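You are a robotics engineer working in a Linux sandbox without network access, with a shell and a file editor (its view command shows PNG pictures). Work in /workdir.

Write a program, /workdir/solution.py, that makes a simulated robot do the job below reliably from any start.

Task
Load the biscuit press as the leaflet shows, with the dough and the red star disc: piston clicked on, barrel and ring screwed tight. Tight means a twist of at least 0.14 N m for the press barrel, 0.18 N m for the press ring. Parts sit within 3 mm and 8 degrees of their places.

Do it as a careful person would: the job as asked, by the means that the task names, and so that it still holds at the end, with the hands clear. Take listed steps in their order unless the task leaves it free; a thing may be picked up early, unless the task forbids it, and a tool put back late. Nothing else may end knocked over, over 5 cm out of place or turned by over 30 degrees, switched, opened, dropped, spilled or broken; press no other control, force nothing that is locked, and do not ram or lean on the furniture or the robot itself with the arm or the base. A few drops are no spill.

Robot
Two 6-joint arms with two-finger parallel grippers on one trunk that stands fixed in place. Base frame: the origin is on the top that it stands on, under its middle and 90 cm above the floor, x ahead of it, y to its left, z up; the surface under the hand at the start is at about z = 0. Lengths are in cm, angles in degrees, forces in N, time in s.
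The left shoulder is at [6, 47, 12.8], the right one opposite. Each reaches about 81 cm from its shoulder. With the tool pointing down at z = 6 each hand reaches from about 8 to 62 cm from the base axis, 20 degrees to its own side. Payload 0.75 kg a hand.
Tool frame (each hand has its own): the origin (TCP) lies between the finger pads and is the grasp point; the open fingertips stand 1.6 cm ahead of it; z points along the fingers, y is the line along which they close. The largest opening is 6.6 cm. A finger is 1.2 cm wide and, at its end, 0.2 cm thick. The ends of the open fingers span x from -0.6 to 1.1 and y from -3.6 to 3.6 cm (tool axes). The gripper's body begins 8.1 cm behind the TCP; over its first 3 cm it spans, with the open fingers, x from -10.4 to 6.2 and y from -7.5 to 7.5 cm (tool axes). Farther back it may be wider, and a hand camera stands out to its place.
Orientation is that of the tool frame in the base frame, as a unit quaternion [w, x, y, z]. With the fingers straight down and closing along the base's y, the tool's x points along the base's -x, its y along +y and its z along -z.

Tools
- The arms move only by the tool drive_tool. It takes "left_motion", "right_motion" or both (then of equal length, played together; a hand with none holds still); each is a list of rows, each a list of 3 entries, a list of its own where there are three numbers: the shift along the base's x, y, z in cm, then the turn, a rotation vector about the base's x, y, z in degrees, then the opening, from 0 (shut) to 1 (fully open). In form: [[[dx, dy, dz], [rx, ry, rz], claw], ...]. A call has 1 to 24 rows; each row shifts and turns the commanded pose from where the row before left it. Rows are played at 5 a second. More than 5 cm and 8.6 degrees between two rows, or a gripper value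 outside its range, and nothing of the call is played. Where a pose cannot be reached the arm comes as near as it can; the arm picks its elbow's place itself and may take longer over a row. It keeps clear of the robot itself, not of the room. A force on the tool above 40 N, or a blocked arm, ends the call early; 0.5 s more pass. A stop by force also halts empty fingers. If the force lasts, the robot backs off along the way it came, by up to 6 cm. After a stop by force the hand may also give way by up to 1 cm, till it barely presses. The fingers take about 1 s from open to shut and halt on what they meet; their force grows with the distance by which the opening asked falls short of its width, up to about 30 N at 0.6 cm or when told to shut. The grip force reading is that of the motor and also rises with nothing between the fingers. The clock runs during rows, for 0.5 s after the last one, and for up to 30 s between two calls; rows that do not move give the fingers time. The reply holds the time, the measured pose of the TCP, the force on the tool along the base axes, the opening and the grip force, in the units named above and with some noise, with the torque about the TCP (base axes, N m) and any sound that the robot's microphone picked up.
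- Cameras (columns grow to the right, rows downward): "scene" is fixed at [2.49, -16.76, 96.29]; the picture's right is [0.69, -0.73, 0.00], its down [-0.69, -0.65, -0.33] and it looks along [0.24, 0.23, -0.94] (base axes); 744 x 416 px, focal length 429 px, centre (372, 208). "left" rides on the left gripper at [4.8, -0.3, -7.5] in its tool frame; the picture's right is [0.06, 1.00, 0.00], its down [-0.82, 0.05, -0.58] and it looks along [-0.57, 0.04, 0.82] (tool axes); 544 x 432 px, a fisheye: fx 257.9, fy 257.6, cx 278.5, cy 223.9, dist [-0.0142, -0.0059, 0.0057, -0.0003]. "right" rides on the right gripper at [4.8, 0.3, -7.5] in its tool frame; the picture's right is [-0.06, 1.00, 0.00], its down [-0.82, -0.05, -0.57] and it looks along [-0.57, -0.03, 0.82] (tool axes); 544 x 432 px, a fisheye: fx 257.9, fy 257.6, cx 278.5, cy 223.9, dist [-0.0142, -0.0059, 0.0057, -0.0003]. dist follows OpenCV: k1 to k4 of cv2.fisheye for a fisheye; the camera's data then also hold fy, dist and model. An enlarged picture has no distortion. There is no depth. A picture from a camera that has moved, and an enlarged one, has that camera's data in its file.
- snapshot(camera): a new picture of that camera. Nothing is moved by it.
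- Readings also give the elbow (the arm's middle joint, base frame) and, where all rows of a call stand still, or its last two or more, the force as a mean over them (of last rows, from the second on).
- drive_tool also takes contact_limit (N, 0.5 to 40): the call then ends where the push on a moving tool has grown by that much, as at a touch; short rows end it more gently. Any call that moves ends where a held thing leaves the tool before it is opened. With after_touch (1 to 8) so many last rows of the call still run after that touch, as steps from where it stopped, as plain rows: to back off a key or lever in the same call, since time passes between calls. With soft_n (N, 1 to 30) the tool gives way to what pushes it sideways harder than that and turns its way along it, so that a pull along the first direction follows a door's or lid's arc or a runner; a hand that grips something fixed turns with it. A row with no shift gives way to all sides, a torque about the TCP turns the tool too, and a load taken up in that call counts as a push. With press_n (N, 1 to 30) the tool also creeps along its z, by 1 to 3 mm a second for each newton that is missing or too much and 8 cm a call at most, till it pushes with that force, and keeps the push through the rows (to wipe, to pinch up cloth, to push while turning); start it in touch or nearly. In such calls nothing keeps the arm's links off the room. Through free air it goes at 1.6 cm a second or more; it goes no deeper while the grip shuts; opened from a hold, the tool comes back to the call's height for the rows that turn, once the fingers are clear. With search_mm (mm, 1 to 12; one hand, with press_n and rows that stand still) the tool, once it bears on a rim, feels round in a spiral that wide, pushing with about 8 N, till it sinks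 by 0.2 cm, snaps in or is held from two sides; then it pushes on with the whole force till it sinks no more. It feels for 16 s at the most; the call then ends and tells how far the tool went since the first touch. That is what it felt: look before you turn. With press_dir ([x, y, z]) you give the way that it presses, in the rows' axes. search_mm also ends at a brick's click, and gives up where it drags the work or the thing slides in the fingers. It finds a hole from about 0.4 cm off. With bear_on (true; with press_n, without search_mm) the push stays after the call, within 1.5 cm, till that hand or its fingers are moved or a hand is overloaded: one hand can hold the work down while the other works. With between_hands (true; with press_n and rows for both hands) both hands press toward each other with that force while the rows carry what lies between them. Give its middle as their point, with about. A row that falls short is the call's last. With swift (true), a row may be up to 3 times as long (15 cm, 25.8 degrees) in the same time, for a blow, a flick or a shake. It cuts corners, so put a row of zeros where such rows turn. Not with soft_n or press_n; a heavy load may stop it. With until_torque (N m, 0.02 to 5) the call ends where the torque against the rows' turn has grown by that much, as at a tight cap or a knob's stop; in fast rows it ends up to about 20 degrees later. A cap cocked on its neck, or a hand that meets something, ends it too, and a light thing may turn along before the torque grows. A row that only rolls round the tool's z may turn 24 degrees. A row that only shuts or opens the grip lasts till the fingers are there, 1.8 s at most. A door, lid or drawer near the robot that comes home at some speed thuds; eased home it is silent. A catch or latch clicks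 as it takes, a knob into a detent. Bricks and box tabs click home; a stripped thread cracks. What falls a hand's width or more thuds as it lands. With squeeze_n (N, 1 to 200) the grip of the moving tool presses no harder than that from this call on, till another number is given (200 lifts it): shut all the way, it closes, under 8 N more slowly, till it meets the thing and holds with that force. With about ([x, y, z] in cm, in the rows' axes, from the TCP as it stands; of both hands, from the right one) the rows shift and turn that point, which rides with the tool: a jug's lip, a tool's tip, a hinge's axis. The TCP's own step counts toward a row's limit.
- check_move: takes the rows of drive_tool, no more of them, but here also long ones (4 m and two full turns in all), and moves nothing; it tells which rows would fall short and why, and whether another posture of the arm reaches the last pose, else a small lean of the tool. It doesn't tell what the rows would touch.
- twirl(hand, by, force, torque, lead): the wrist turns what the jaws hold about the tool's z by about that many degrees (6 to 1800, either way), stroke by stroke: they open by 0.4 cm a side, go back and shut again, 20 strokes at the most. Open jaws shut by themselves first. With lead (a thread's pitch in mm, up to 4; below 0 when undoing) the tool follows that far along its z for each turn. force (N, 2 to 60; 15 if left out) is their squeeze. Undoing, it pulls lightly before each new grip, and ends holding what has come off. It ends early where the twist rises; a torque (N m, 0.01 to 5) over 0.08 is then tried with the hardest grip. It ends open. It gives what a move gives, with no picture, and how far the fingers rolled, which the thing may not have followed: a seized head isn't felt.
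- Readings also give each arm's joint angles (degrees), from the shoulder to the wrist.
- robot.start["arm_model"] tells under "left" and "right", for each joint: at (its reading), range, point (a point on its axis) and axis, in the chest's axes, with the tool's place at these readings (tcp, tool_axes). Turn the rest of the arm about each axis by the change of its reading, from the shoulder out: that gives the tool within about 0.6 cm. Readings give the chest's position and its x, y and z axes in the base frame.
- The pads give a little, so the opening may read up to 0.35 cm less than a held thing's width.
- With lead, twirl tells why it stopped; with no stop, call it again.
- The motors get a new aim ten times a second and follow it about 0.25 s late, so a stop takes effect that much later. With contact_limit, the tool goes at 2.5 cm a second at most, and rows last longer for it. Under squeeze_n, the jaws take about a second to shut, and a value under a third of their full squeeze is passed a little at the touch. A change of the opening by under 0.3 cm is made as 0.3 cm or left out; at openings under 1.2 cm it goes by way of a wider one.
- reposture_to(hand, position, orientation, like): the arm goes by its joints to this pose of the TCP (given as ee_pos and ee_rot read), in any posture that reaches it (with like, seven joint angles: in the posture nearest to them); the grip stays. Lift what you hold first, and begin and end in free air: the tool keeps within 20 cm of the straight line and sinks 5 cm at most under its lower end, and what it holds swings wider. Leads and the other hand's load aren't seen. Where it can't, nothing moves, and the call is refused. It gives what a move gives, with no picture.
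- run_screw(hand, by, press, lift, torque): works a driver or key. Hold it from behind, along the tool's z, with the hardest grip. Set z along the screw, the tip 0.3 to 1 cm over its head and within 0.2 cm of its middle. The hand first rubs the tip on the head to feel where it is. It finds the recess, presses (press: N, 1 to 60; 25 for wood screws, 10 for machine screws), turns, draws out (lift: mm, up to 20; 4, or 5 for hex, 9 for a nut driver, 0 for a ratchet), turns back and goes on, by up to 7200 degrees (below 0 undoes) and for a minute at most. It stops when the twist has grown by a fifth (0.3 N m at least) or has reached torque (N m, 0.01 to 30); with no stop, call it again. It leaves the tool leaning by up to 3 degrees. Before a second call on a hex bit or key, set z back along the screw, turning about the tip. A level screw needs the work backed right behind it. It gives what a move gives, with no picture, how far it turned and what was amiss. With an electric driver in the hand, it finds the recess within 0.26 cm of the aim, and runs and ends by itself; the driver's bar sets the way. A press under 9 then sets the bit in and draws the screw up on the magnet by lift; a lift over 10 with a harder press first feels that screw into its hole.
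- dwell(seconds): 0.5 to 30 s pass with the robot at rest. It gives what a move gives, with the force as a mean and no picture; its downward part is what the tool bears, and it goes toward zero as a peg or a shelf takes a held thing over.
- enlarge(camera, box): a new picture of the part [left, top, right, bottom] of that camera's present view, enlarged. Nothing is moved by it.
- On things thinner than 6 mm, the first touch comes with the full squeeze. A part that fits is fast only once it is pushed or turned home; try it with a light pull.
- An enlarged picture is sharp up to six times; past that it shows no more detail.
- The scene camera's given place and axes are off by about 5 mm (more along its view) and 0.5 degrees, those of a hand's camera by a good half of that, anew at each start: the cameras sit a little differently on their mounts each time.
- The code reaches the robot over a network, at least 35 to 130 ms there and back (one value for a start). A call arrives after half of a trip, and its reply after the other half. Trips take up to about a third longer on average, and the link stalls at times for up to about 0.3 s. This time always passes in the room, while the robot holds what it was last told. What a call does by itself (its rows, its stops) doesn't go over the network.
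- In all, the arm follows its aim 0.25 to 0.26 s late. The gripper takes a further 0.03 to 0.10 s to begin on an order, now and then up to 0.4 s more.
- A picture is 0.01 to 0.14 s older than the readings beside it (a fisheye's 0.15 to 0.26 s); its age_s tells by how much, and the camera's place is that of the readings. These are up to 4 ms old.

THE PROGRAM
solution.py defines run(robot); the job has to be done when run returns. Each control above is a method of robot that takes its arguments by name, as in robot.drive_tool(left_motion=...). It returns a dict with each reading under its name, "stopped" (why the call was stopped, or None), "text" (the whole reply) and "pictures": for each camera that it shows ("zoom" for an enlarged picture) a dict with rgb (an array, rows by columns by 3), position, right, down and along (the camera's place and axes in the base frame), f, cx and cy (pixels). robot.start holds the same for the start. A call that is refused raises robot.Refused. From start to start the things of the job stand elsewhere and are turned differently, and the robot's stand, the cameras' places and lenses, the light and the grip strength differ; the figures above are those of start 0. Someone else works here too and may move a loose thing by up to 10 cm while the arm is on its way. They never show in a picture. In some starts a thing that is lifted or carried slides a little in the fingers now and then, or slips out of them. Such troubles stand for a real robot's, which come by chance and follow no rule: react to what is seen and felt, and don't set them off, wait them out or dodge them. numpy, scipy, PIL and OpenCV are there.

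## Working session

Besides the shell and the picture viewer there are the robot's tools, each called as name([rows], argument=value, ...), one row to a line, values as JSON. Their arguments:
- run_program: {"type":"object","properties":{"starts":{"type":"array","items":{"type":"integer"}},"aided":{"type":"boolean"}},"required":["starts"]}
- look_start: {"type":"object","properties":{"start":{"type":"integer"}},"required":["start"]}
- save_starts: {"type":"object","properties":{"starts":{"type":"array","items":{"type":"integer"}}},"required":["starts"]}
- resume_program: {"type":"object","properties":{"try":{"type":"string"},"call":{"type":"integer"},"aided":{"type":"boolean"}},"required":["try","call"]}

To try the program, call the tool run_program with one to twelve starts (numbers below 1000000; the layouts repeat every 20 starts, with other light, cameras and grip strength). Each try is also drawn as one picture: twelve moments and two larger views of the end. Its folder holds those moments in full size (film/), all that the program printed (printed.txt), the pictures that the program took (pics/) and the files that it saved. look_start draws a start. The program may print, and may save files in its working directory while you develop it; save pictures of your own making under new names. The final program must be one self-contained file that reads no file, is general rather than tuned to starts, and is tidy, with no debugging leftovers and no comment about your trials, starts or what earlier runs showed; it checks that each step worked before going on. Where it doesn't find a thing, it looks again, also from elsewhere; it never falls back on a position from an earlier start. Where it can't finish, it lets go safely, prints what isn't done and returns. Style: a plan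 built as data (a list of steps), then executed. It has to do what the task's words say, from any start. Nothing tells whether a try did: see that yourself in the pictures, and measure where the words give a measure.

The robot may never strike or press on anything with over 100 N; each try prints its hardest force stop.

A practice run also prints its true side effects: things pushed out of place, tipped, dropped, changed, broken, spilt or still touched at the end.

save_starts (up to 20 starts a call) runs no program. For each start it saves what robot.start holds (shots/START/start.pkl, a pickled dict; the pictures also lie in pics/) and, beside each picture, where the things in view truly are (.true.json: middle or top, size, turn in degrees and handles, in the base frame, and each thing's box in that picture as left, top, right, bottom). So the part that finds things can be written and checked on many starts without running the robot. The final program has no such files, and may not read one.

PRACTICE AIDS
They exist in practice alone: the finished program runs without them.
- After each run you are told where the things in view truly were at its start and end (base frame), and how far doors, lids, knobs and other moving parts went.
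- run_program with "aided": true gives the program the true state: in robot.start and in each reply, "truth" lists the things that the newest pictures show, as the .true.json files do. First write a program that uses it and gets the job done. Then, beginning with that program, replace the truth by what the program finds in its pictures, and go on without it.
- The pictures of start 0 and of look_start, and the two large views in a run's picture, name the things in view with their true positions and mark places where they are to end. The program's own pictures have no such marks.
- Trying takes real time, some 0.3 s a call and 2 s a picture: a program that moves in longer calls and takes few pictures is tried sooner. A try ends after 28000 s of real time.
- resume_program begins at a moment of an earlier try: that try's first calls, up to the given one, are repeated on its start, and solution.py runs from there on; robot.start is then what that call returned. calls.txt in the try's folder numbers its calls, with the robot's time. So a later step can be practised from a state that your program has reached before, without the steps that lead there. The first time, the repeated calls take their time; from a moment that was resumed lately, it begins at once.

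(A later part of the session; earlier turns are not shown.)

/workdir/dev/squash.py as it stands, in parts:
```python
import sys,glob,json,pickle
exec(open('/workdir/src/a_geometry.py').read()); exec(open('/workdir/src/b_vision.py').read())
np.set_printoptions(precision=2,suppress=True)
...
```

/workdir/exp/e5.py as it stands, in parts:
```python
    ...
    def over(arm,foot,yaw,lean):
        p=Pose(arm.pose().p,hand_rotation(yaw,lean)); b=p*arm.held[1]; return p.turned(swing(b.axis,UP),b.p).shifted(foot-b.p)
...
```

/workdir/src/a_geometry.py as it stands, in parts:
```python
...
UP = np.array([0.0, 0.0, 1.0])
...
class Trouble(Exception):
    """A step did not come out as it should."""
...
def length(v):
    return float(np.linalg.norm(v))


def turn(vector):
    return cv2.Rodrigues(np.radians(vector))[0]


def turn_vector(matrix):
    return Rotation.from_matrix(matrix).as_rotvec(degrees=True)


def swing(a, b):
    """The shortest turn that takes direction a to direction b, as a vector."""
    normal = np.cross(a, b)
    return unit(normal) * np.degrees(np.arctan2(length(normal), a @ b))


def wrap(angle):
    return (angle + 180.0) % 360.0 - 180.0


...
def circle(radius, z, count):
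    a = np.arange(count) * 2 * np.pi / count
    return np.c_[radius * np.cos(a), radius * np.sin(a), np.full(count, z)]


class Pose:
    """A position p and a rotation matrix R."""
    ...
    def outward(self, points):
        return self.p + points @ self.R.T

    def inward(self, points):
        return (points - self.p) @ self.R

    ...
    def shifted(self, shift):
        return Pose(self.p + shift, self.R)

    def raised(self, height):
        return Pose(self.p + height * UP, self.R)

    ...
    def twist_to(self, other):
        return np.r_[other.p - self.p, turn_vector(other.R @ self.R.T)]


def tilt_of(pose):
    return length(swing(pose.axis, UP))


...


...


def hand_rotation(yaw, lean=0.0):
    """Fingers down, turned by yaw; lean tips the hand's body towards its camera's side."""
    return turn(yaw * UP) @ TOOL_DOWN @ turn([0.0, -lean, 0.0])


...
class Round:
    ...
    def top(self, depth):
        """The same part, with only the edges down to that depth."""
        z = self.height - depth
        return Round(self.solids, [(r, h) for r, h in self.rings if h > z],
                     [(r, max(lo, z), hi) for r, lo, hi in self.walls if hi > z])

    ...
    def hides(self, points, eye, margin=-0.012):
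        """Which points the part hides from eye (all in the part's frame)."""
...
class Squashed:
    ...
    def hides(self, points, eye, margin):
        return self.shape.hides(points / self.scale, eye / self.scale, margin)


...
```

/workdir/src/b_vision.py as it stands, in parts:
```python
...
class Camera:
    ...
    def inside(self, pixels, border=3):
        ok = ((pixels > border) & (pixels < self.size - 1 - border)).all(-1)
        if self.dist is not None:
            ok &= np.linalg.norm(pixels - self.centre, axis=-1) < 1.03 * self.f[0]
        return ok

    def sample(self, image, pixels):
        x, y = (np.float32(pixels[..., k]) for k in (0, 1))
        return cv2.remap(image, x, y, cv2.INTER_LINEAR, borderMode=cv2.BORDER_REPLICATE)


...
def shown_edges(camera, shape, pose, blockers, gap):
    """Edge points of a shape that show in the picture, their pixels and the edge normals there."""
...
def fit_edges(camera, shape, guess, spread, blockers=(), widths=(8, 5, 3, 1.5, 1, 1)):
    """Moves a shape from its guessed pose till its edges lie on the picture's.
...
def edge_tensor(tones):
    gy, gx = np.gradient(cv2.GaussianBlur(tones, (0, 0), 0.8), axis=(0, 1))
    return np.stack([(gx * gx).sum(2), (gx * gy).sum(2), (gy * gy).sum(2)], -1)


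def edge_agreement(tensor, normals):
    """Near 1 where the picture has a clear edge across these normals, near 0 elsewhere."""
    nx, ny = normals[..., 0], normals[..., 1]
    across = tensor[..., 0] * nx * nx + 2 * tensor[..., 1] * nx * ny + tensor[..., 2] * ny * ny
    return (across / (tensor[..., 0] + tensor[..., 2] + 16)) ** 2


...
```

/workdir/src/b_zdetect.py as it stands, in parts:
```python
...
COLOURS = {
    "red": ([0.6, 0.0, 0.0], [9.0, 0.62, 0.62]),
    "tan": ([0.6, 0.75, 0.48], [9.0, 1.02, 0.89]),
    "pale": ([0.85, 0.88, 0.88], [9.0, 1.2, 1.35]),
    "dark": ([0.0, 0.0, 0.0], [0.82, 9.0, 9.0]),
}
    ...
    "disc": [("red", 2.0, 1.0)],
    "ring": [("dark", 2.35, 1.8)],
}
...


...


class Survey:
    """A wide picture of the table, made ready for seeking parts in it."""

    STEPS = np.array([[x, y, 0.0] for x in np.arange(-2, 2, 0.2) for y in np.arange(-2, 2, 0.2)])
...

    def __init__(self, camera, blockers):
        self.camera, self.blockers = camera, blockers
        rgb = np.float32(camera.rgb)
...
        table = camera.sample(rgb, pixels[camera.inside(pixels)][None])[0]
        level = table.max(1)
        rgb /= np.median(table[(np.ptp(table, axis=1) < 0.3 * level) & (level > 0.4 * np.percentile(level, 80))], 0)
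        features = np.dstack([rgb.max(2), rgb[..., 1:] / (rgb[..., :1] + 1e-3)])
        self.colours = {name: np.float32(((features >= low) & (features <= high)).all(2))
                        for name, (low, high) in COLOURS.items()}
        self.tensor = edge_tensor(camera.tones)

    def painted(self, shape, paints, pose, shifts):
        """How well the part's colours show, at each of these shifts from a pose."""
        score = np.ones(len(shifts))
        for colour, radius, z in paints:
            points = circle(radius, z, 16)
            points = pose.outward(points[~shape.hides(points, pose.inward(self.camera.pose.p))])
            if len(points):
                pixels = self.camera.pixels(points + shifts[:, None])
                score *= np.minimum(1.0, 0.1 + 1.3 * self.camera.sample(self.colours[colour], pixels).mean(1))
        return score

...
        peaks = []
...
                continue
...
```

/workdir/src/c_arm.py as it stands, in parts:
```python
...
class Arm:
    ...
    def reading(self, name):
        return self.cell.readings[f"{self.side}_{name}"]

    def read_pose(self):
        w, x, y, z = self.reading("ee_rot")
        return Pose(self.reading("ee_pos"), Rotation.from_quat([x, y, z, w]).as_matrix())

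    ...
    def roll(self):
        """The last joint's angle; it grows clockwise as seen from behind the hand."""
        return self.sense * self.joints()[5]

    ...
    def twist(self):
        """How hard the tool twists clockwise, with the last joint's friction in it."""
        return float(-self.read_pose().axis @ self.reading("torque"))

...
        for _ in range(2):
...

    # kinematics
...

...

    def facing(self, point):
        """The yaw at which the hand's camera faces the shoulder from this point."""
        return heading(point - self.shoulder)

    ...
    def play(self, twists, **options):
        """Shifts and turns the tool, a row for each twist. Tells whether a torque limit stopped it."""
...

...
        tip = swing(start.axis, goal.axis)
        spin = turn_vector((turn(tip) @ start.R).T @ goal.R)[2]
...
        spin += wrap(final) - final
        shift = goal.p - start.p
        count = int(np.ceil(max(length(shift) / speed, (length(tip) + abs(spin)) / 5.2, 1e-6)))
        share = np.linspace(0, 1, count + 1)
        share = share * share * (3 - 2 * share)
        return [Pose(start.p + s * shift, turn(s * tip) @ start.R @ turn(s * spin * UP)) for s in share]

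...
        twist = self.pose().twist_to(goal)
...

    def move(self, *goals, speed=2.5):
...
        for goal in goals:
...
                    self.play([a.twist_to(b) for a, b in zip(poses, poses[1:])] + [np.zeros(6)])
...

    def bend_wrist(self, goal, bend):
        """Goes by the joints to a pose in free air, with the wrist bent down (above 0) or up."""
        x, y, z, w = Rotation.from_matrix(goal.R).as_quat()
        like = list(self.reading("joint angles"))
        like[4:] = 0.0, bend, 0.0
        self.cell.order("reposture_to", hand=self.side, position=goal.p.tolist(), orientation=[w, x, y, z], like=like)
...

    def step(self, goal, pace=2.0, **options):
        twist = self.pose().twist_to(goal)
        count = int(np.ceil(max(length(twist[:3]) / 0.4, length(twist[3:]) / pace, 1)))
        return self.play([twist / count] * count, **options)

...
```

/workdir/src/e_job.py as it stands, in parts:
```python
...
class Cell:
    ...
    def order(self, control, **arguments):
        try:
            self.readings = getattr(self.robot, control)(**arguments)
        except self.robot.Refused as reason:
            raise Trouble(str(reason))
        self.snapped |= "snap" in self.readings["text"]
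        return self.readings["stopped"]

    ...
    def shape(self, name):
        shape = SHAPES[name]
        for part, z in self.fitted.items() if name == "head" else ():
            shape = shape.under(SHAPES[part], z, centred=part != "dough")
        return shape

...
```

```bash
cd /workdir
mkdir -p old/c5 && cp src/*.py old/c5/ && python3 - <<'E'
p='/workdir/src/c_arm.py'; s=open(p).read()
def rep(a,b):
    global s
    assert s.count(a)==1,(s.count(a),a); s=s.replace(a,b)
rep('''        return float(-self.read_pose().axis @ self.reading("torque"))
''','''        return float(-self.read_pose().axis @ self.reading("torque"))

    def steady_twist(self):
        twists = [self.twist()]
        for _ in range(2):
            self.cell.order("dwell", seconds=0.5)
            twists.append(self.twist())
        return float(np.mean(twists))
''')
rep('''    def facing(self, point):''','''    def lifted(self, pose, height):
        """The pose brought up to that height, or as near to it as the arm reaches."""
        offset = pose.outward(self.wrist) - self.shoulder
        headroom = np.sqrt(max(0.0, self.REACH ** 2 - offset[:2] @ offset[:2])) - offset[2]
        return pose.raised(max(0.0, min(height - pose.p[2], headroom)))

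    def facing(self, point):''')
a=s.index('    def path(self, start'); b=s.index('    def step(self, goal')
s=s[:a]+'''    def path(self, start, goal, speed=2.5):
        """Eased poses from start to goal, the way round that keeps the last joint in its range."""
        tip = swing(start.axis, goal.axis)
        spin = turn_vector((turn(tip) @ start.R).T @ goal.R)[2]
        final = self.roll() + spin + wrap(self.facing(goal.p) - self.facing(start.p))
        spin += wrap(final) - final
        shift = goal.p - start.p
        count = int(np.ceil(max(length(shift) / speed, (length(tip) + abs(spin)) / 5.2, 1e-6)))
        share = np.linspace(0, 1, count + 1)
        share = share * share * (3 - 2 * share)
        return [Pose(start.p + s * shift, turn(s * tip) @ start.R @ turn(s * spin * UP)) for s in share]

    def within(self, goal, distance):
        twist = self.pose().twist_to(goal)
        return length(twist[:3]) < distance and length(twist[3:]) < 4 * distance

    def move(self, *goals, speed=2.5):
        """Goes through poses in straight lines. Each has to be reached before the next is begun."""
        for goal in goals:
            for allowed in (0.4, 1.5, 1.5):
                if not self.within(goal, allowed):
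                    poses = self.path(self.pose(), goal, speed)
                    self.play([a.twist_to(b) for a, b in zip(poses, poses[1:])] + [np.zeros(6)])
            if not self.within(goal, 2.0):
                raise Trouble(f"the {self.side} arm does not get where it should")

    def bend_wrist(self, goal, bend):
        """Goes by the joints to a pose in free air, with the wrist bent down (above 0) or up."""
        x, y, z, w = Rotation.from_matrix(goal.R).as_quat()
        like = list(self.reading("joint angles"))
        like[4:] = 0.0, bend, 0.0
        self.cell.order("reposture_to", hand=self.side, position=goal.p.tolist(), orientation=[w, x, y, z], like=like)
        if not self.within(goal, 3.0):
            raise Trouble(f"the {self.side} arm does not get where it should")

'''+s[b:]
open(p,'w').write(s)

p='/workdir/src/b_zdetect.py'; s=open(p).read()
a=s.index('class Survey:')
s=s[:a]+'''TABLE = np.array([[x, y, 0.0] for x in range(6, 54, 4) for y in range(-44, 45, 4)])


class Survey:
    """A wide picture of the table, made ready for seeking parts in it."""

    STEPS = np.array([[x, y, 0.0] for x in np.arange(-2, 2, 0.2) for y in np.arange(-2, 2, 0.2)])
    STRIDES = np.array([[x, y, 0.0] for x in np.arange(-1.7, 2, 0.67) for y in np.arange(-1.7, 2, 0.67)])

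    def __init__(self, camera, blockers):
        self.camera, self.blockers = camera, blockers
        rgb = np.float32(camera.rgb)
        pixels = camera.pixels(TABLE)
        self.in_view = TABLE[camera.inside(pixels)]
        table = camera.sample(rgb, pixels[camera.inside(pixels)][None])[0]
        level = table.max(1)
        rgb /= np.median(table[(np.ptp(table, axis=1) < 0.3 * level) & (level > 0.4 * np.percentile(level, 80))], 0)
        features = np.dstack([rgb.max(2), rgb[..., 1:] / (rgb[..., :1] + 1e-3)])
        self.colours = {name: np.float32(((features >= low) & (features <= high)).all(2))
                        for name, (low, high) in COLOURS.items()}
        self.tensor = edge_tensor(camera.tones)

    def painted(self, shape, paints, pose, shifts):
        """How well the part's colours show, at each of these shifts from a pose."""
        score = np.ones(len(shifts))
        for colour, radius, z in paints:
            points = circle(radius, z, 16)
            points = pose.outward(points[~shape.hides(points, pose.inward(self.camera.pose.p))])
            if len(points):
                pixels = self.camera.pixels(points + shifts[:, None])
                score *= np.minimum(1.0, 0.1 + 1.3 * self.camera.sample(self.colours[colour], pixels).mean(1))
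        return score

    def candidates(self, shape, paints, poses):
        """The two likeliest sightings of a part near any of these poses: (the pose seen, the height assumed)."""
        peaks = []
        for pose in poses:
            if self.painted(shape, paints, pose, self.STRIDES).max() < 0.15:
                continue
            upper = shape if lies(pose) else shape.top(5.1)
            points, _, normals, seen = shown_edges(self.camera, upper, pose, self.blockers, 4)
            if seen > 0.5:
                pixels = self.camera.pixels(points + self.STEPS[:, None])
                score = edge_agreement(self.camera.sample(self.tensor, pixels), normals).mean(1)
                score *= self.painted(shape, paints, pose, self.STEPS)
                peaks.append((score.max(), pose.shifted(self.STEPS[score.argmax()])))
        found = []
        for _, guess in sorted(peaks, key=lambda peak: -peak[0])[:8]:
            spread = [0.5, 0.5, 0.3] + [free_turn(guess)] * 3
            fit = fit_edges(self.camera, shape, guess, spread, self.blockers, (3, 2, 1, 1))
            found.append((fit.match * self.painted(shape, paints, fit.pose, np.zeros((1, 3)))[0], fit.pose, guess.p[2]))
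        return [candidate[1:] for candidate in sorted(found, key=lambda c: -c[0])[:2] if candidate[0] > 0.4]

'''
rep('''    "ring": [("dark", 2.35, 1.8)],
}
''','''    "ring": [("dark", 2.35, 1.8)],
}
# The same for the tall parts, where they have fallen over.
SIDE_PAINTS = {"barrel": [("red", 2.5, 2.7)], "dough": [("tan", 2.0, 1.2), ("tan", 2.0, 6.6)]}
''')
open(p,'w').write(s)

p='/workdir/src/a_geometry.py'; s=open(p).read()
rep('''def hand_rotation(''','''def lies(pose):
    return tilt_of(pose) > 45


def free_turn(pose):
    """About how far a part may be turned from a pose that it is thought to have."""
    return 8.0 if lies(pose) else 3.0


def hand_rotation(''')
open(p,'w').write(s)
E
```

```text
(no output)
```

```bash
cd /workdir && ls && wc -l src/* exp/*.py && cat build.sh
```

```text
__pycache__
build.sh
dev
exp
last.sh
layouts.txt
mont.py
old
pics
runs
seg.sh
shots
solution.py
src
start0
  265 src/a_geometry.py
  136 src/b_vision.py
   74 src/b_zdetect.py
  309 src/c_arm.py
  538 src/e_job.py
  121 exp/cell0.py
  100 exp/dbg.py
   26 exp/e1.py
   17 exp/e2.py
   26 exp/e3.py
   17 exp/e4.py
   35 exp/e5.py
   31 exp/e6.py
   13 exp/e7.py
   22 exp/r1.py
   34 exp/t1.py
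   30 exp/t2.py
   29 exp/t3.py
   26 exp/t4.py
   27 exp/t5.py
   29 exp/t6.py
   21 exp/t7.py
 1926 total
#!/bin/bash
cd /workdir; cat src/[a-e]_*.py "$@" > solution.py; python3 -m py_compile solution.py
```

```bash
cd /workdir && cat src/a_geometry.py && cat src/c_arm.py
```

```text
from collections import namedtuple

import cv2
import numpy as np
from scipy.ndimage import gaussian_filter1d, maximum_filter
from scipy.spatial.transform import Rotation

# Lengths are in cm, angles in degrees, forces in N and twists in N m.

UP = np.array([0.0, 0.0, 1.0])
TOOL_DOWN = np.diag([-1.0, 1.0, -1.0])


class Trouble(Exception):
    """A step did not come out as it should."""


# ---------------------------------------------------------------- geometry

def unit(v):
    return v / np.maximum(np.linalg.norm(v, axis=-1, keepdims=True), 1e-12)


def length(v):
    return float(np.linalg.norm(v))


def turn(vector):
    return cv2.Rodrigues(np.radians(vector))[0]


def turn_vector(matrix):
    return Rotation.from_matrix(matrix).as_rotvec(degrees=True)


def swing(a, b):
    """The shortest turn that takes direction a to direction b, as a vector."""
    normal = np.cross(a, b)
    return unit(normal) * np.degrees(np.arctan2(length(normal), a @ b))


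def wrap(angle):
    return (angle + 180.0) % 360.0 - 180.0


def heading(v):
    return float(np.degrees(np.arctan2(v[1], v[0])))


def circle(radius, z, count):
    a = np.arange(count) * 2 * np.pi / count
    return np.c_[radius * np.cos(a), radius * np.sin(a), np.full(count, z)]


class Pose:
    """A position p and a rotation matrix R."""

    def __init__(self, p, R=None):
        self.p = np.array(p, float)
        self.R = np.eye(3) if R is None else R

    @property
    def axis(self):
        return self.R[:, 2]

    def __mul__(self, other):
        return Pose(self.p + self.R @ other.p, self.R @ other.R)

    def inverse(self):
        return Pose(-self.R.T @ self.p, self.R.T)

    def outward(self, points):
        return self.p + points @ self.R.T

    def inward(self, points):
        return (points - self.p) @ self.R

    def at(self, height):
        return self.p + height * self.axis

    def shifted(self, shift):
        return Pose(self.p + shift, self.R)

    def raised(self, height):
        return Pose(self.p + height * UP, self.R)

    def turned(self, vector, pivot):
        R = turn(vector)
        return Pose(pivot + R @ (self.p - pivot), R @ self.R)

    def twist_to(self, other):
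        return np.r_[other.p - self.p, turn_vector(other.R @ self.R.T)]


def tilt_of(pose):
    return length(swing(pose.axis, UP))


def lies(pose):
    return tilt_of(pose) > 45


def free_turn(pose):
    """About how far a part may be turned from a pose that it is thought to have."""
    return 8.0 if lies(pose) else 3.0


def hand_rotation(yaw, lean=0.0):
    """Fingers down, turned by yaw; lean tips the hand's body towards its camera's side."""
    return turn(yaw * UP) @ TOOL_DOWN @ turn([0.0, -lean, 0.0])


# ------------------------------------------------------------------ shapes

class Round:
    """A turned part, with z along its axis from its foot.

    solids: (inner radius, outer radius, z from, z to); rings: sharp edges (radius, z);
    walls: cylinders (radius, z from, z to) whose silhouettes show.
    """

    def __init__(self, solids, rings, walls):
        self.solids, self.rings, self.walls = solids, rings, walls
        self.height = max(s[3] for s in solids)
        self.radius = max(s[1] for s in solids)
        self.middle = float(np.mean([z for _, z in rings]))
        self.corners = np.vstack([circle(r, z, 12) for r, z in rings])

    def under(self, other, z, centred):
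        """This part with another one set on it at height z. That one's edges count only if it is centred."""
        return Round(self.solids + [(a, b, lo + z, hi + z) for a, b, lo, hi in other.solids],
                     self.rings + [(r, h + z) for r, h in other.rings if centred],
                     self.walls + [(r, lo + z, hi + z) for r, lo, hi in other.walls if centred])

    def top(self, depth):
        """The same part, with only the edges down to that depth."""
        z = self.height - depth
        return Round(self.solids, [(r, h) for r, h in self.rings if h > z],
                     [(r, max(lo, z), hi) for r, lo, hi in self.walls if hi > z])

    def distance(self, points):
        """How near the points (in the part's frame) come to it."""
        r, z = np.hypot(points[:, 0], points[:, 1]), points[:, 2]
        return min(np.maximum(r - outer, np.maximum(lo - z, z - hi)).min() for _, outer, lo, hi in self.solids)

    def outline(self, eye, spacing):
        """Points on the edges that may show from eye, and the edges' directions there."""
        distance, bearing = np.hypot(eye[0], eye[1]), np.arctan2(eye[1], eye[0])
        points, tangents = [], []
        for r, z in self.rings:
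            n = int(np.clip(2 * np.pi * r / spacing, 10, 140))
            a = bearing + (np.arange(n) + 0.5) * 2 * np.pi / n
            points.append(np.c_[r * np.cos(a), r * np.sin(a), np.full(n, z)])
            tangents.append(np.c_[-np.sin(a), np.cos(a), np.zeros(n)])
        for r, lo, hi in self.walls:
            if distance > 1.05 * r:
                n = int(np.clip((hi - lo) * distance / length(eye - lo * UP) / spacing, 1, 60))
                z = lo + (np.arange(n) + 0.5) * (hi - lo) / n
                for a in bearing + np.array([1, -1]) * np.arccos(r / distance):
                    points.append(np.c_[np.full(n, r * np.cos(a)), np.full(n, r * np.sin(a)), z])
                    tangents.append(np.tile(UP, (n, 1)))
        points, tangents = np.vstack(points), np.vstack(tangents)
        shown = ~self.hides(points, eye)
        return points[shown], tangents[shown]

    def hides(self, points, eye, margin=-0.012):
        """Which points the part hides from eye (all in the part's frame)."""
        d = eye - points
        dz = np.where(np.abs(d[:, 2]) < 1e-6, 1e-6, d[:, 2])
        a = (d[:, :2] ** 2).sum(1) + 1e-12
        b = (points[:, :2] * d[:, :2]).sum(1)
        c = (points[:, :2] ** 2).sum(1)
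        hidden = np.zeros(len(points), bool)
        for inner, outer, z0, z1 in self.solids:
            t0, t1 = (z0 - margin - points[:, 2]) / dz, (z1 + margin - points[:, 2]) / dz
            lo, hi = np.maximum(np.minimum(t0, t1), 0), np.minimum(np.maximum(t0, t1), 1)
            nearest, first, last = (a * t * t + 2 * b * t + c for t in (np.clip(-b / a, lo, hi), lo, hi))
            through = np.maximum(first, last) > ((inner - margin) ** 2 if inner else -1)
            hidden |= (lo < hi) & (nearest < (outer + margin) ** 2) & through
        return hidden


class Squashed:
    """A soft part as it is in a grip: narrower along its y, and a little longer."""

    def __init__(self, shape, share):
        self.shape, self.scale = shape, np.array([1.0, share, 1.015])
        self.middle, self.corners = shape.middle, shape.corners

    def outline(self, eye, spacing):
        points, tangents = self.shape.outline(eye / self.scale, spacing)
        return points * self.scale, unit(tangents * self.scale)

    def hides(self, points, eye, margin):
        return self.shape.hides(points / self.scale, eye / self.scale, margin)


class Fingers:
    """The two wedge-shaped fingers at an opening, in the tool frame."""

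    TIP, NEAR, FAR, THICK = 1.59, 0.83, -0.17, 0.16
    NEAR_SLOPE, FAR_SLOPE, OUTER_SLOPE, INNER_SLOPE = 0.19, 0.36, 0.46, 0.10
    middle = TIP

    def __init__(self, opening):
        self.half = opening / 2 - 0.01
        self.corners = np.array([[x, side * (self.half + y), z] for side in (1, -1)
                                 for x, y, z in ((self.NEAR, 0, self.TIP), (1.4, 1.2, -1.4), (-1.2, 0.3, -1.4))])

    def outline(self, eye, spacing):
        points, tangents = [], []
        for side in (1, -1):
            edges = [((self.NEAR, self.half + self.THICK), (self.NEAR_SLOPE, self.OUTER_SLOPE, -1), 3.0),
                     ((self.FAR, self.half), (-self.FAR_SLOPE, self.INNER_SLOPE, -1), 3.0),
                     ((self.FAR, self.half), (1, 0, 0), self.NEAR - self.FAR - 0.1)]
            for corner, way, span in edges:
                mirror = np.array([1, side, 1])
                s = np.arange(0.1, span, spacing)[:, None]
                points.append((np.r_[corner, self.TIP] + s * np.array(way)) * mirror)
                tangents.append(np.tile(unit(np.array(way) * mirror), (len(s), 1)))
        return np.vstack(points), np.vstack(tangents)

    def hides(self, points, eye, margin=0.05):
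        hidden = np.zeros(len(points), bool)
        for side in (1, -1):
            normals = np.array([[0, 0, 1], [0, 0, -1], [1, 0, self.NEAR_SLOPE], [-1, 0, self.FAR_SLOPE],
                                [0, side, self.OUTER_SLOPE], [0, -side, -self.INNER_SLOPE]])
            limits = np.array([0, self.TIP + 6.5, self.NEAR, -self.FAR, self.half + self.THICK, -self.half])
            room = limits + margin - (points - self.TIP * UP) @ normals.T
            rate = (eye - points) @ normals.T
            t = room / np.where(np.abs(rate) < 1e-9, 1e-9, rate)
            hidden |= np.where(rate < 0, t, 0).max(1).clip(0) < np.where(rate >= 0, t, 1).min(1).clip(None, 1)
        return hidden


def hand_points():
    """Points that fill the open hand, in the tool frame."""
    boxes = [(-2.5, 2.5, 7.5, -9.3, -6.5), (2.5, 6.3, 1.5, -9.3, -6.3), (-11, -3, 2.5, -13, -8.1), (-4, 4, 4, -22, -9)]
    boxes += [(-0.6 - 0.36 * d, 1.1 + 0.2 * d, 3.5 + 0.46 * d, 1.6 - d, 1.6 - d) for d in range(8)]
    spans = [[np.linspace(a, b, int((b - a) / 1.6 + 1.99)) for a, b in ((x0, x1), (-y, y), (z0, z1))]
             for x0, x1, y, z0, z1 in boxes]
    return np.vstack([np.stack(np.meshgrid(*span), -1).reshape(-1, 3) for span in spans])


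HAND = hand_points()
MAST = Round([(0, 5.0, 0, 4), (0, 2.5, 0, 90)], [(2.5, 90)], [])
SHAPES = {
    "head": Round([(0, 4.3, 0, 1.4), (0, 0.9, 1.4, 3.7), (0, 2.7, 3.7, 5.9), (0, 2.6, 5.8, 6.0),
                   (0, 2.14, 5.9, 7.05), (0, 1.99, 7.0, 7.2), (0, 0.8, 7.1, 7.38), (0, 0.4, 7.3, 8.6),
                   (0, 0.3, 8.5, 8.7)],
                  [(2.7, 3.7), (2.7, 5.9), (2.6, 6.01), (2.14, 7.05), (1.985, 7.21), (0.8, 7.39),
                   (0.4, 8.6), (0.3, 8.7)],
                  [(2.695, 3.7, 5.9), (2.14, 6.1, 7.05), (0.4, 7.4, 8.6)]),
    "piston": Round([(0, 2.1, 0, 1.65), (0, 1.95, 1.6, 1.8)],
                    [(2.1, 0.01), (2.1, 1.65), (1.95, 1.8)], [(2.1, 0, 1.65)]),
    "barrel": Round([(2.2, 2.5, 0, 11.9), (2.26, 2.5, 11.8, 12)],
                    [(2.5, 0), (2.5, 2.0), (2.5, 3.4), (2.5, 12), (2.2, 11.9), (2.26, 12)], [(2.5, 0, 12)]),
    "dough": Round([(0, 2.0, 0.3, 7.5), (0, 1.7, 0, 7.8)],
                   [(2.0, 0.3), (2.0, 7.5), (1.7, 7.8)], [(2.0, 0.3, 7.5)]),
    "disc": Round([(0, 2.48, 0.6, 1.0), (0, 2.1, 0, 0.7)], [(2.48, 1.0), (2.48, 0.6)], [(2.48, 0.6, 1.0)]),
    "ring": Round([(2.55, 2.9, 0, 1.8), (1.8, 2.9, 1.4, 1.8)],
                  [(2.9, 0.02), (2.9, 1.8), (1.805, 1.8), (1.805, 1.4)], [(2.9, 0, 1.8)]),
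}


# ----------------------------------------------------------- the estimates

class Estimates:
    """A Kalman filter for what is off in each arm and its camera, and for where the parts stand."""

    def __init__(self):
        self.values, self.covariance, self.slots = np.zeros(0), np.zeros((0, 0)), {}

    def __getitem__(self, name):
        return self.values[self.slots[name]]

    def reset(self, name, values, spread):
        if name not in self.slots:
            self.slots[name] = len(self.values) + np.arange(len(values))
            self.values = np.r_[self.values, values]
            self.covariance = np.pad(self.covariance, (0, len(values)))
        slot = self.slots[name]
        self.values[slot] = values
        self.covariance[slot, :] = self.covariance[:, slot] = 0
        self.loosen(name, spread)

    def loosen(self, name, spread):
        slot = self.slots[name]
        self.covariance[slot, slot] += np.square(spread)

    def update(self, misfit, noise, gate=np.inf):
        """Makes misfit() small. Beyond the gate nothing changes; tells if the measurement was taken."""
        before = self.values.copy()
        for attempt in range(3):
            now = misfit()
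            rates = np.zeros((len(now), len(before)))
            for k in range(len(before)):
                self.values[k] += 1e-4
                rates[:, k] = (misfit() - now) * 1e4
                self.values[k] -= 1e-4
            expected = rates @ self.covariance @ rates.T + noise
            if attempt == 0 and now @ np.linalg.solve(expected, now) > gate ** 2:
                return False
            gain = np.linalg.solve(expected, rates @ self.covariance).T
            self.values = before - gain @ (now - rates @ (self.values - before))
        self.covariance = self.covariance - gain @ expected @ gain.T
        return True


# ------------------------------------------------------------------ an arm

class Arm:
    """One arm with its gripper and camera. Poses are true ones, as far as the estimates tell."""

    JOINTS = [0, 1, 3, 4, 5, 6]
    WIDEST = 6.6
    REACH = 59.0  # from the shoulder to the wrist
    TOUCH = 8.0   # a bearing that the joints' friction alone does not give

    def __init__(self, cell, side):
        self.cell, self.side, self.estimates = cell, side, cell.estimates
        model = cell.robot.start["arm_model"][side]
        chest = np.array(cell.robot.start["chest position"])
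        self.zero = np.array(model["at"])[self.JOINTS]
        self.ranges = np.array(model["range"])[self.JOINTS]
        self.points = np.array(model["point"])[self.JOINTS] + chest
        self.axes = unit(np.array(model["axis"])[self.JOINTS])
        self.home = self.read_pose()
        self.shoulder, self.wrist = self.points[1], self.home.inward(self.points[4])
        self.sense = np.sign(self.axes[5] @ self.home.axis)
        self.lens = cell.robot.start["pictures"][side]
        self.mount = self.home.inverse() * Camera(self.lens).pose
        self.estimates.reset(side + " joints", np.zeros(6), [1.0, 0.7, 0.7, 2.0, 2.0, 2.5])
        self.estimates.reset(side + " base", np.zeros(3), [0.4, 0.4, 0.4])
        self.estimates.reset(side + " mount", np.zeros(6), [0.3, 0.3, 0.4, 0.25, 0.25, 0.25])
        self.looked_from = self.joints()
        self.sag = np.zeros(2)
        self.claw = 1.0
        self.held, self.grasp = None, None

    # readings

    def reading(self, name):
        return self.cell.readings[f"{self.side}_{name}"]

    def read_pose(self):
        w, x, y, z = self.reading("ee_rot")
        return Pose(self.reading("ee_pos"), Rotation.from_quat([x, y, z, w]).as_matrix())

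    def joints(self):
        return np.array(self.reading("joint angles"))[self.JOINTS]

    def opening(self):
        return self.reading("grip_width")

    def bent_up(self):
        return self.joints()[4] < 0

    def roll(self):
        """The last joint's angle; it grows clockwise as seen from behind the hand."""
        return self.sense * self.joints()[5]

    def bearing(self):
        """How hard the tool bears down. The shoulder's torque tells that with the least friction in it."""
        points, axes, tool = self.chain(self.joints())
        torque = np.cross(axes[1], points[4] - points[1]) @ self.reading("ft_force")
        return float(torque / (np.cross(axes[1], tool.p - points[1]) @ UP))

    def twist(self):
        """How hard the tool twists clockwise, with the last joint's friction in it."""
        return float(-self.read_pose().axis @ self.reading("torque"))

    def steady_twist(self):
        twists = [self.twist()]
        for _ in range(2):
            self.cell.order("dwell", seconds=0.5)
            twists.append(self.twist())
        return float(np.mean(twists))

    # kinematics

    def chain(self, joints):
        """The joints' points and axes, and the tool's pose, at these readings."""
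        link, points, axes = Pose(np.zeros(3)), [], []
        for point, axis, angle in zip(self.points, self.axes, joints - self.zero):
            points.append(link.outward(point))
            axes.append(link.R @ axis)
            link = link.turned(axes[-1] * angle, points[-1])
        return np.array(points), np.array(axes), link * self.home

    def stretch(self, pose):
        return length(pose.outward(self.wrist) - self.shoulder)

    def lifted(self, pose, height):
        """The pose brought up to that height, or as near to it as the arm reaches."""
        offset = pose.outward(self.wrist) - self.shoulder
        headroom = np.sqrt(max(0.0, self.REACH ** 2 - offset[:2] @ offset[:2])) - offset[2]
        return pose.raised(max(0.0, min(height - pose.p[2], headroom)))

    def facing(self, point):
        """The yaw at which the hand's camera faces the shoulder from this point."""
        return heading(point - self.shoulder)

    def posture(self, goal):
        """The joint angles for a pose, or None where it is out of easy reach."""
        if self.stretch(goal) > self.REACH:
            return None
        joints = self.zero.copy()
        for _ in range(20):
            points, axes, tool = self.chain(joints)
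            error = np.r_[goal.p - tool.p, swing(tool.axis, goal.axis)]
            if length(error) < 0.2:
                joints[5] = wrap(joints[5] + self.sense * turn_vector(tool.R.T @ goal.R)[2])
                room = np.minimum(joints - self.ranges[:, 0], self.ranges[:, 1] - joints)
                return joints if room.min() > 3 and joints[4] > 20 else None
            rates = np.c_[np.radians(np.cross(axes, tool.p - points)), axes - np.outer(axes @ tool.axis, tool.axis)]
            step = np.linalg.lstsq(rates[:5].T, error, rcond=None)[0]
            joints[:5] += step * min(1.0, 20 / np.abs(step).max())
        return None

    def corrected(self, read, chain):
        for point, axis, error in list(zip(chain[0], chain[1], self.estimates[self.side + " joints"]))[::-1]:
            read = read.turned(axis * error, point)
        return read.shifted(self.estimates[self.side + " base"])

    def pose(self):
        return self.corrected(self.read_pose(), self.chain(self.joints()))

    def true_mount(self):
        error = self.estimates[self.side + " mount"]
        return Pose(self.mount.p + error[:3], turn(error[3:]) @ self.mount.R)

    # looking

    def photograph(self, points=None, margin=0.0):
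        """A picture, enlarged round the points if given, and a function for the tool's pose in it."""
        if points is None:
            picture = self.cell.robot.snapshot(camera=self.side)["pictures"][self.side]
        else:
            lens = Camera(self.lens, self.pose() * self.true_mount())
            pixels = np.clip(lens.pixels(points), 0, lens.size)
            half = np.ptp(pixels, axis=0).max() / 2 + margin * lens.f[0] / length(points.mean(0) - lens.pose.p)
            half = np.clip(half, 46, 150)
            middle = np.clip((pixels.min(0) + pixels.max(0)) / 2, half, lens.size - half)
            box = [float(v) for v in np.r_[middle - half, middle + half]]
            picture = self.cell.robot.enlarge(camera=self.side, box=box)["pictures"]["zoom"]
        camera = Camera(picture)
        read, chain = camera.pose * self.mount.inverse(), self.chain(self.joints())
        travel = np.abs(self.joints() - self.looked_from)
        self.estimates.loosen(self.side + " joints", 0.01 + 0.003 * np.minimum(travel, 40))
        self.looked_from = self.joints()
        camera.pose = self.corrected(read, chain) * self.true_mount()
        return camera, lambda: self.corrected(read, chain)

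    def calibrate_mount(self):
        """Finds how the camera sits on the hand from where the open fingers show; tells if that worked."""
        fingers = Fingers(self.opening())
        camera, tool = self.photograph(self.pose().outward(fingers.corners), 0.2)
        fit = find_shape(camera, fingers, tool(), 0.8, [0.4, 0.4, 0.5, 0.25, 0.25, 0.25])
        seen = camera.pose.inverse() * fit.pose
        tips = np.array([[0.3, y, Fingers.TIP] for y in (-3.3, 3.3)])
        return fit.match > 0.7 and self.estimates.update(
            lambda: ((self.true_mount() * seen).outward(tips) - tips).ravel(), 0.025 ** 2 * np.eye(6), gate=6)

    # moving

    def play(self, twists, **options):
        """Shifts and turns the tool, a row for each twist. Tells whether a torque limit stopped it."""
        askew = turn(swing(self.pose().axis, self.read_pose().axis))
        rows = [[twist[:3].tolist(), (askew @ twist[3:]).tolist(), self.claw] for twist in twists]
        for first in range(0, len(rows), 24):
            stopped = self.cell.order("drive_tool", **{self.side + "_motion": rows[first:first + 24]}, **options)
            if stopped and "until_torque" in options and "torque" in stopped:
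                return True
            if stopped:
                raise Trouble(stopped)
        return False

    def path(self, start, goal, speed=2.5):
        """Eased poses from start to goal, the way round that keeps the last joint in its range."""
        tip = swing(start.axis, goal.axis)
        spin = turn_vector((turn(tip) @ start.R).T @ goal.R)[2]
        final = self.roll() + spin + wrap(self.facing(goal.p) - self.facing(start.p))
        spin += wrap(final) - final
        shift = goal.p - start.p
        count = int(np.ceil(max(length(shift) / speed, (length(tip) + abs(spin)) / 5.2, 1e-6)))
        share = np.linspace(0, 1, count + 1)
        share = share * share * (3 - 2 * share)
        return [Pose(start.p + s * shift, turn(s * tip) @ start.R @ turn(s * spin * UP)) for s in share]

    def within(self, goal, distance):
        twist = self.pose().twist_to(goal)
        return length(twist[:3]) < distance and length(twist[3:]) < 4 * distance

    def move(self, *goals, speed=2.5):
        """Goes through poses in straight lines. Each has to be reached before the next is begun."""
        for goal in goals:
            for allowed in (0.4, 1.5, 1.5):
                if not self.within(goal, allowed):
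                    poses = self.path(self.pose(), goal, speed)
                    self.play([a.twist_to(b) for a, b in zip(poses, poses[1:])] + [np.zeros(6)])
            if not self.within(goal, 2.0):
                raise Trouble(f"the {self.side} arm does not get where it should")

    def bend_wrist(self, goal, bend):
        """Goes by the joints to a pose in free air, with the wrist bent down (above 0) or up."""
        x, y, z, w = Rotation.from_matrix(goal.R).as_quat()
        like = list(self.reading("joint angles"))
        like[4:] = 0.0, bend, 0.0
        self.cell.order("reposture_to", hand=self.side, position=goal.p.tolist(), orientation=[w, x, y, z], like=like)
        if not self.within(goal, 3.0):
            raise Trouble(f"the {self.side} arm does not get where it should")

    def step(self, goal, pace=2.0, **options):
        twist = self.pose().twist_to(goal)
        count = int(np.ceil(max(length(twist[:3]) / 0.4, length(twist[3:]) / pace, 1)))
        return self.play([twist / count] * count, **options)

    def descend(self, goal, point=UP, within=0.1, stride=3.0):
        """Comes straight down to a pose in steps, each of which mends what is off to the side.

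        The joints' friction then acts one way only. point: the place on the tool that has to be true.
        Ends at a touch. Tells how much higher than the goal the tool is.
        """
        tries = 5
        for _ in range(60):
            pose = self.pose()
            off = pose.outward(point) - goal.outward(point)
            true = length(off[:2]) < within and length(swing(pose.axis, goal.axis)) < 12 * within
            tries -= off[2] < 0.1
            if (off[2] < 0.1 and true) or tries < 0 or self.bearing() > self.TOUCH:
                break
            down = np.clip(off[2], 0, np.clip(off[2] / 2, 0.3, stride))
            self.step(goal.raised(max(off[2], -0.3) - down))
        return off[2]

    def rise(self, height):
        """Goes straight up in steps, each of which mends what is off to the side."""
        goal = self.pose().raised(height)
        for _ in range(30):
            rest = goal.p[2] - self.pose().p[2]
            if rest < 0.15:
                break
            self.step(goal.raised(-max(rest - 0.5, 0)))

    def bear(self, spot, force, angle=0.0, **options):
        """One step with the hand upright over a spot: nearer to bearing with a force, and round by an angle.

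        The hand hangs a little under its command. It is turned about the commanded axis, so that it does not wobble;
        what wobble is left tells how that axis lies.
        """
        pose = self.pose()
        lift = np.clip((self.bearing() - force) / 16, -0.4, 0.4) - PITCH * angle / 360
        twist = np.r_[0.3 * (spot - pose.p)[:2], lift, 0.6 * swing(pose.axis, -UP) + angle * unit(np.r_[self.sag, -1])]
        count = int(np.ceil(max(length(twist[3:]) / 8.2, 1)))
        stopped = self.play([twist / count] * count, **options)
        if angle > 30 and not stopped:
            wobble = self.pose().axis[:2] - 0.4 * pose.axis[:2]
            self.sag += 0.5 * np.linalg.solve(turn(-angle * UP)[:2, :2] - np.eye(2), wobble)
        return stopped

    def ease_off(self):
        """Takes the push off what the tool bears on."""
        pose = self.pose()
        for count in range(12):
            if self.bearing() < (2 if count else 5.5):
                break
            self.step(pose.raised(self.pose().p[2] - pose.p[2] + min(0.4, 0.1 + self.bearing() / 20)))

    def set_opening(self, opening, squeeze=200):
        self.claw = float(np.clip(opening / self.WIDEST, 0, 1))
        self.play([np.zeros(6)] * 3, squeeze_n=squeeze)
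```

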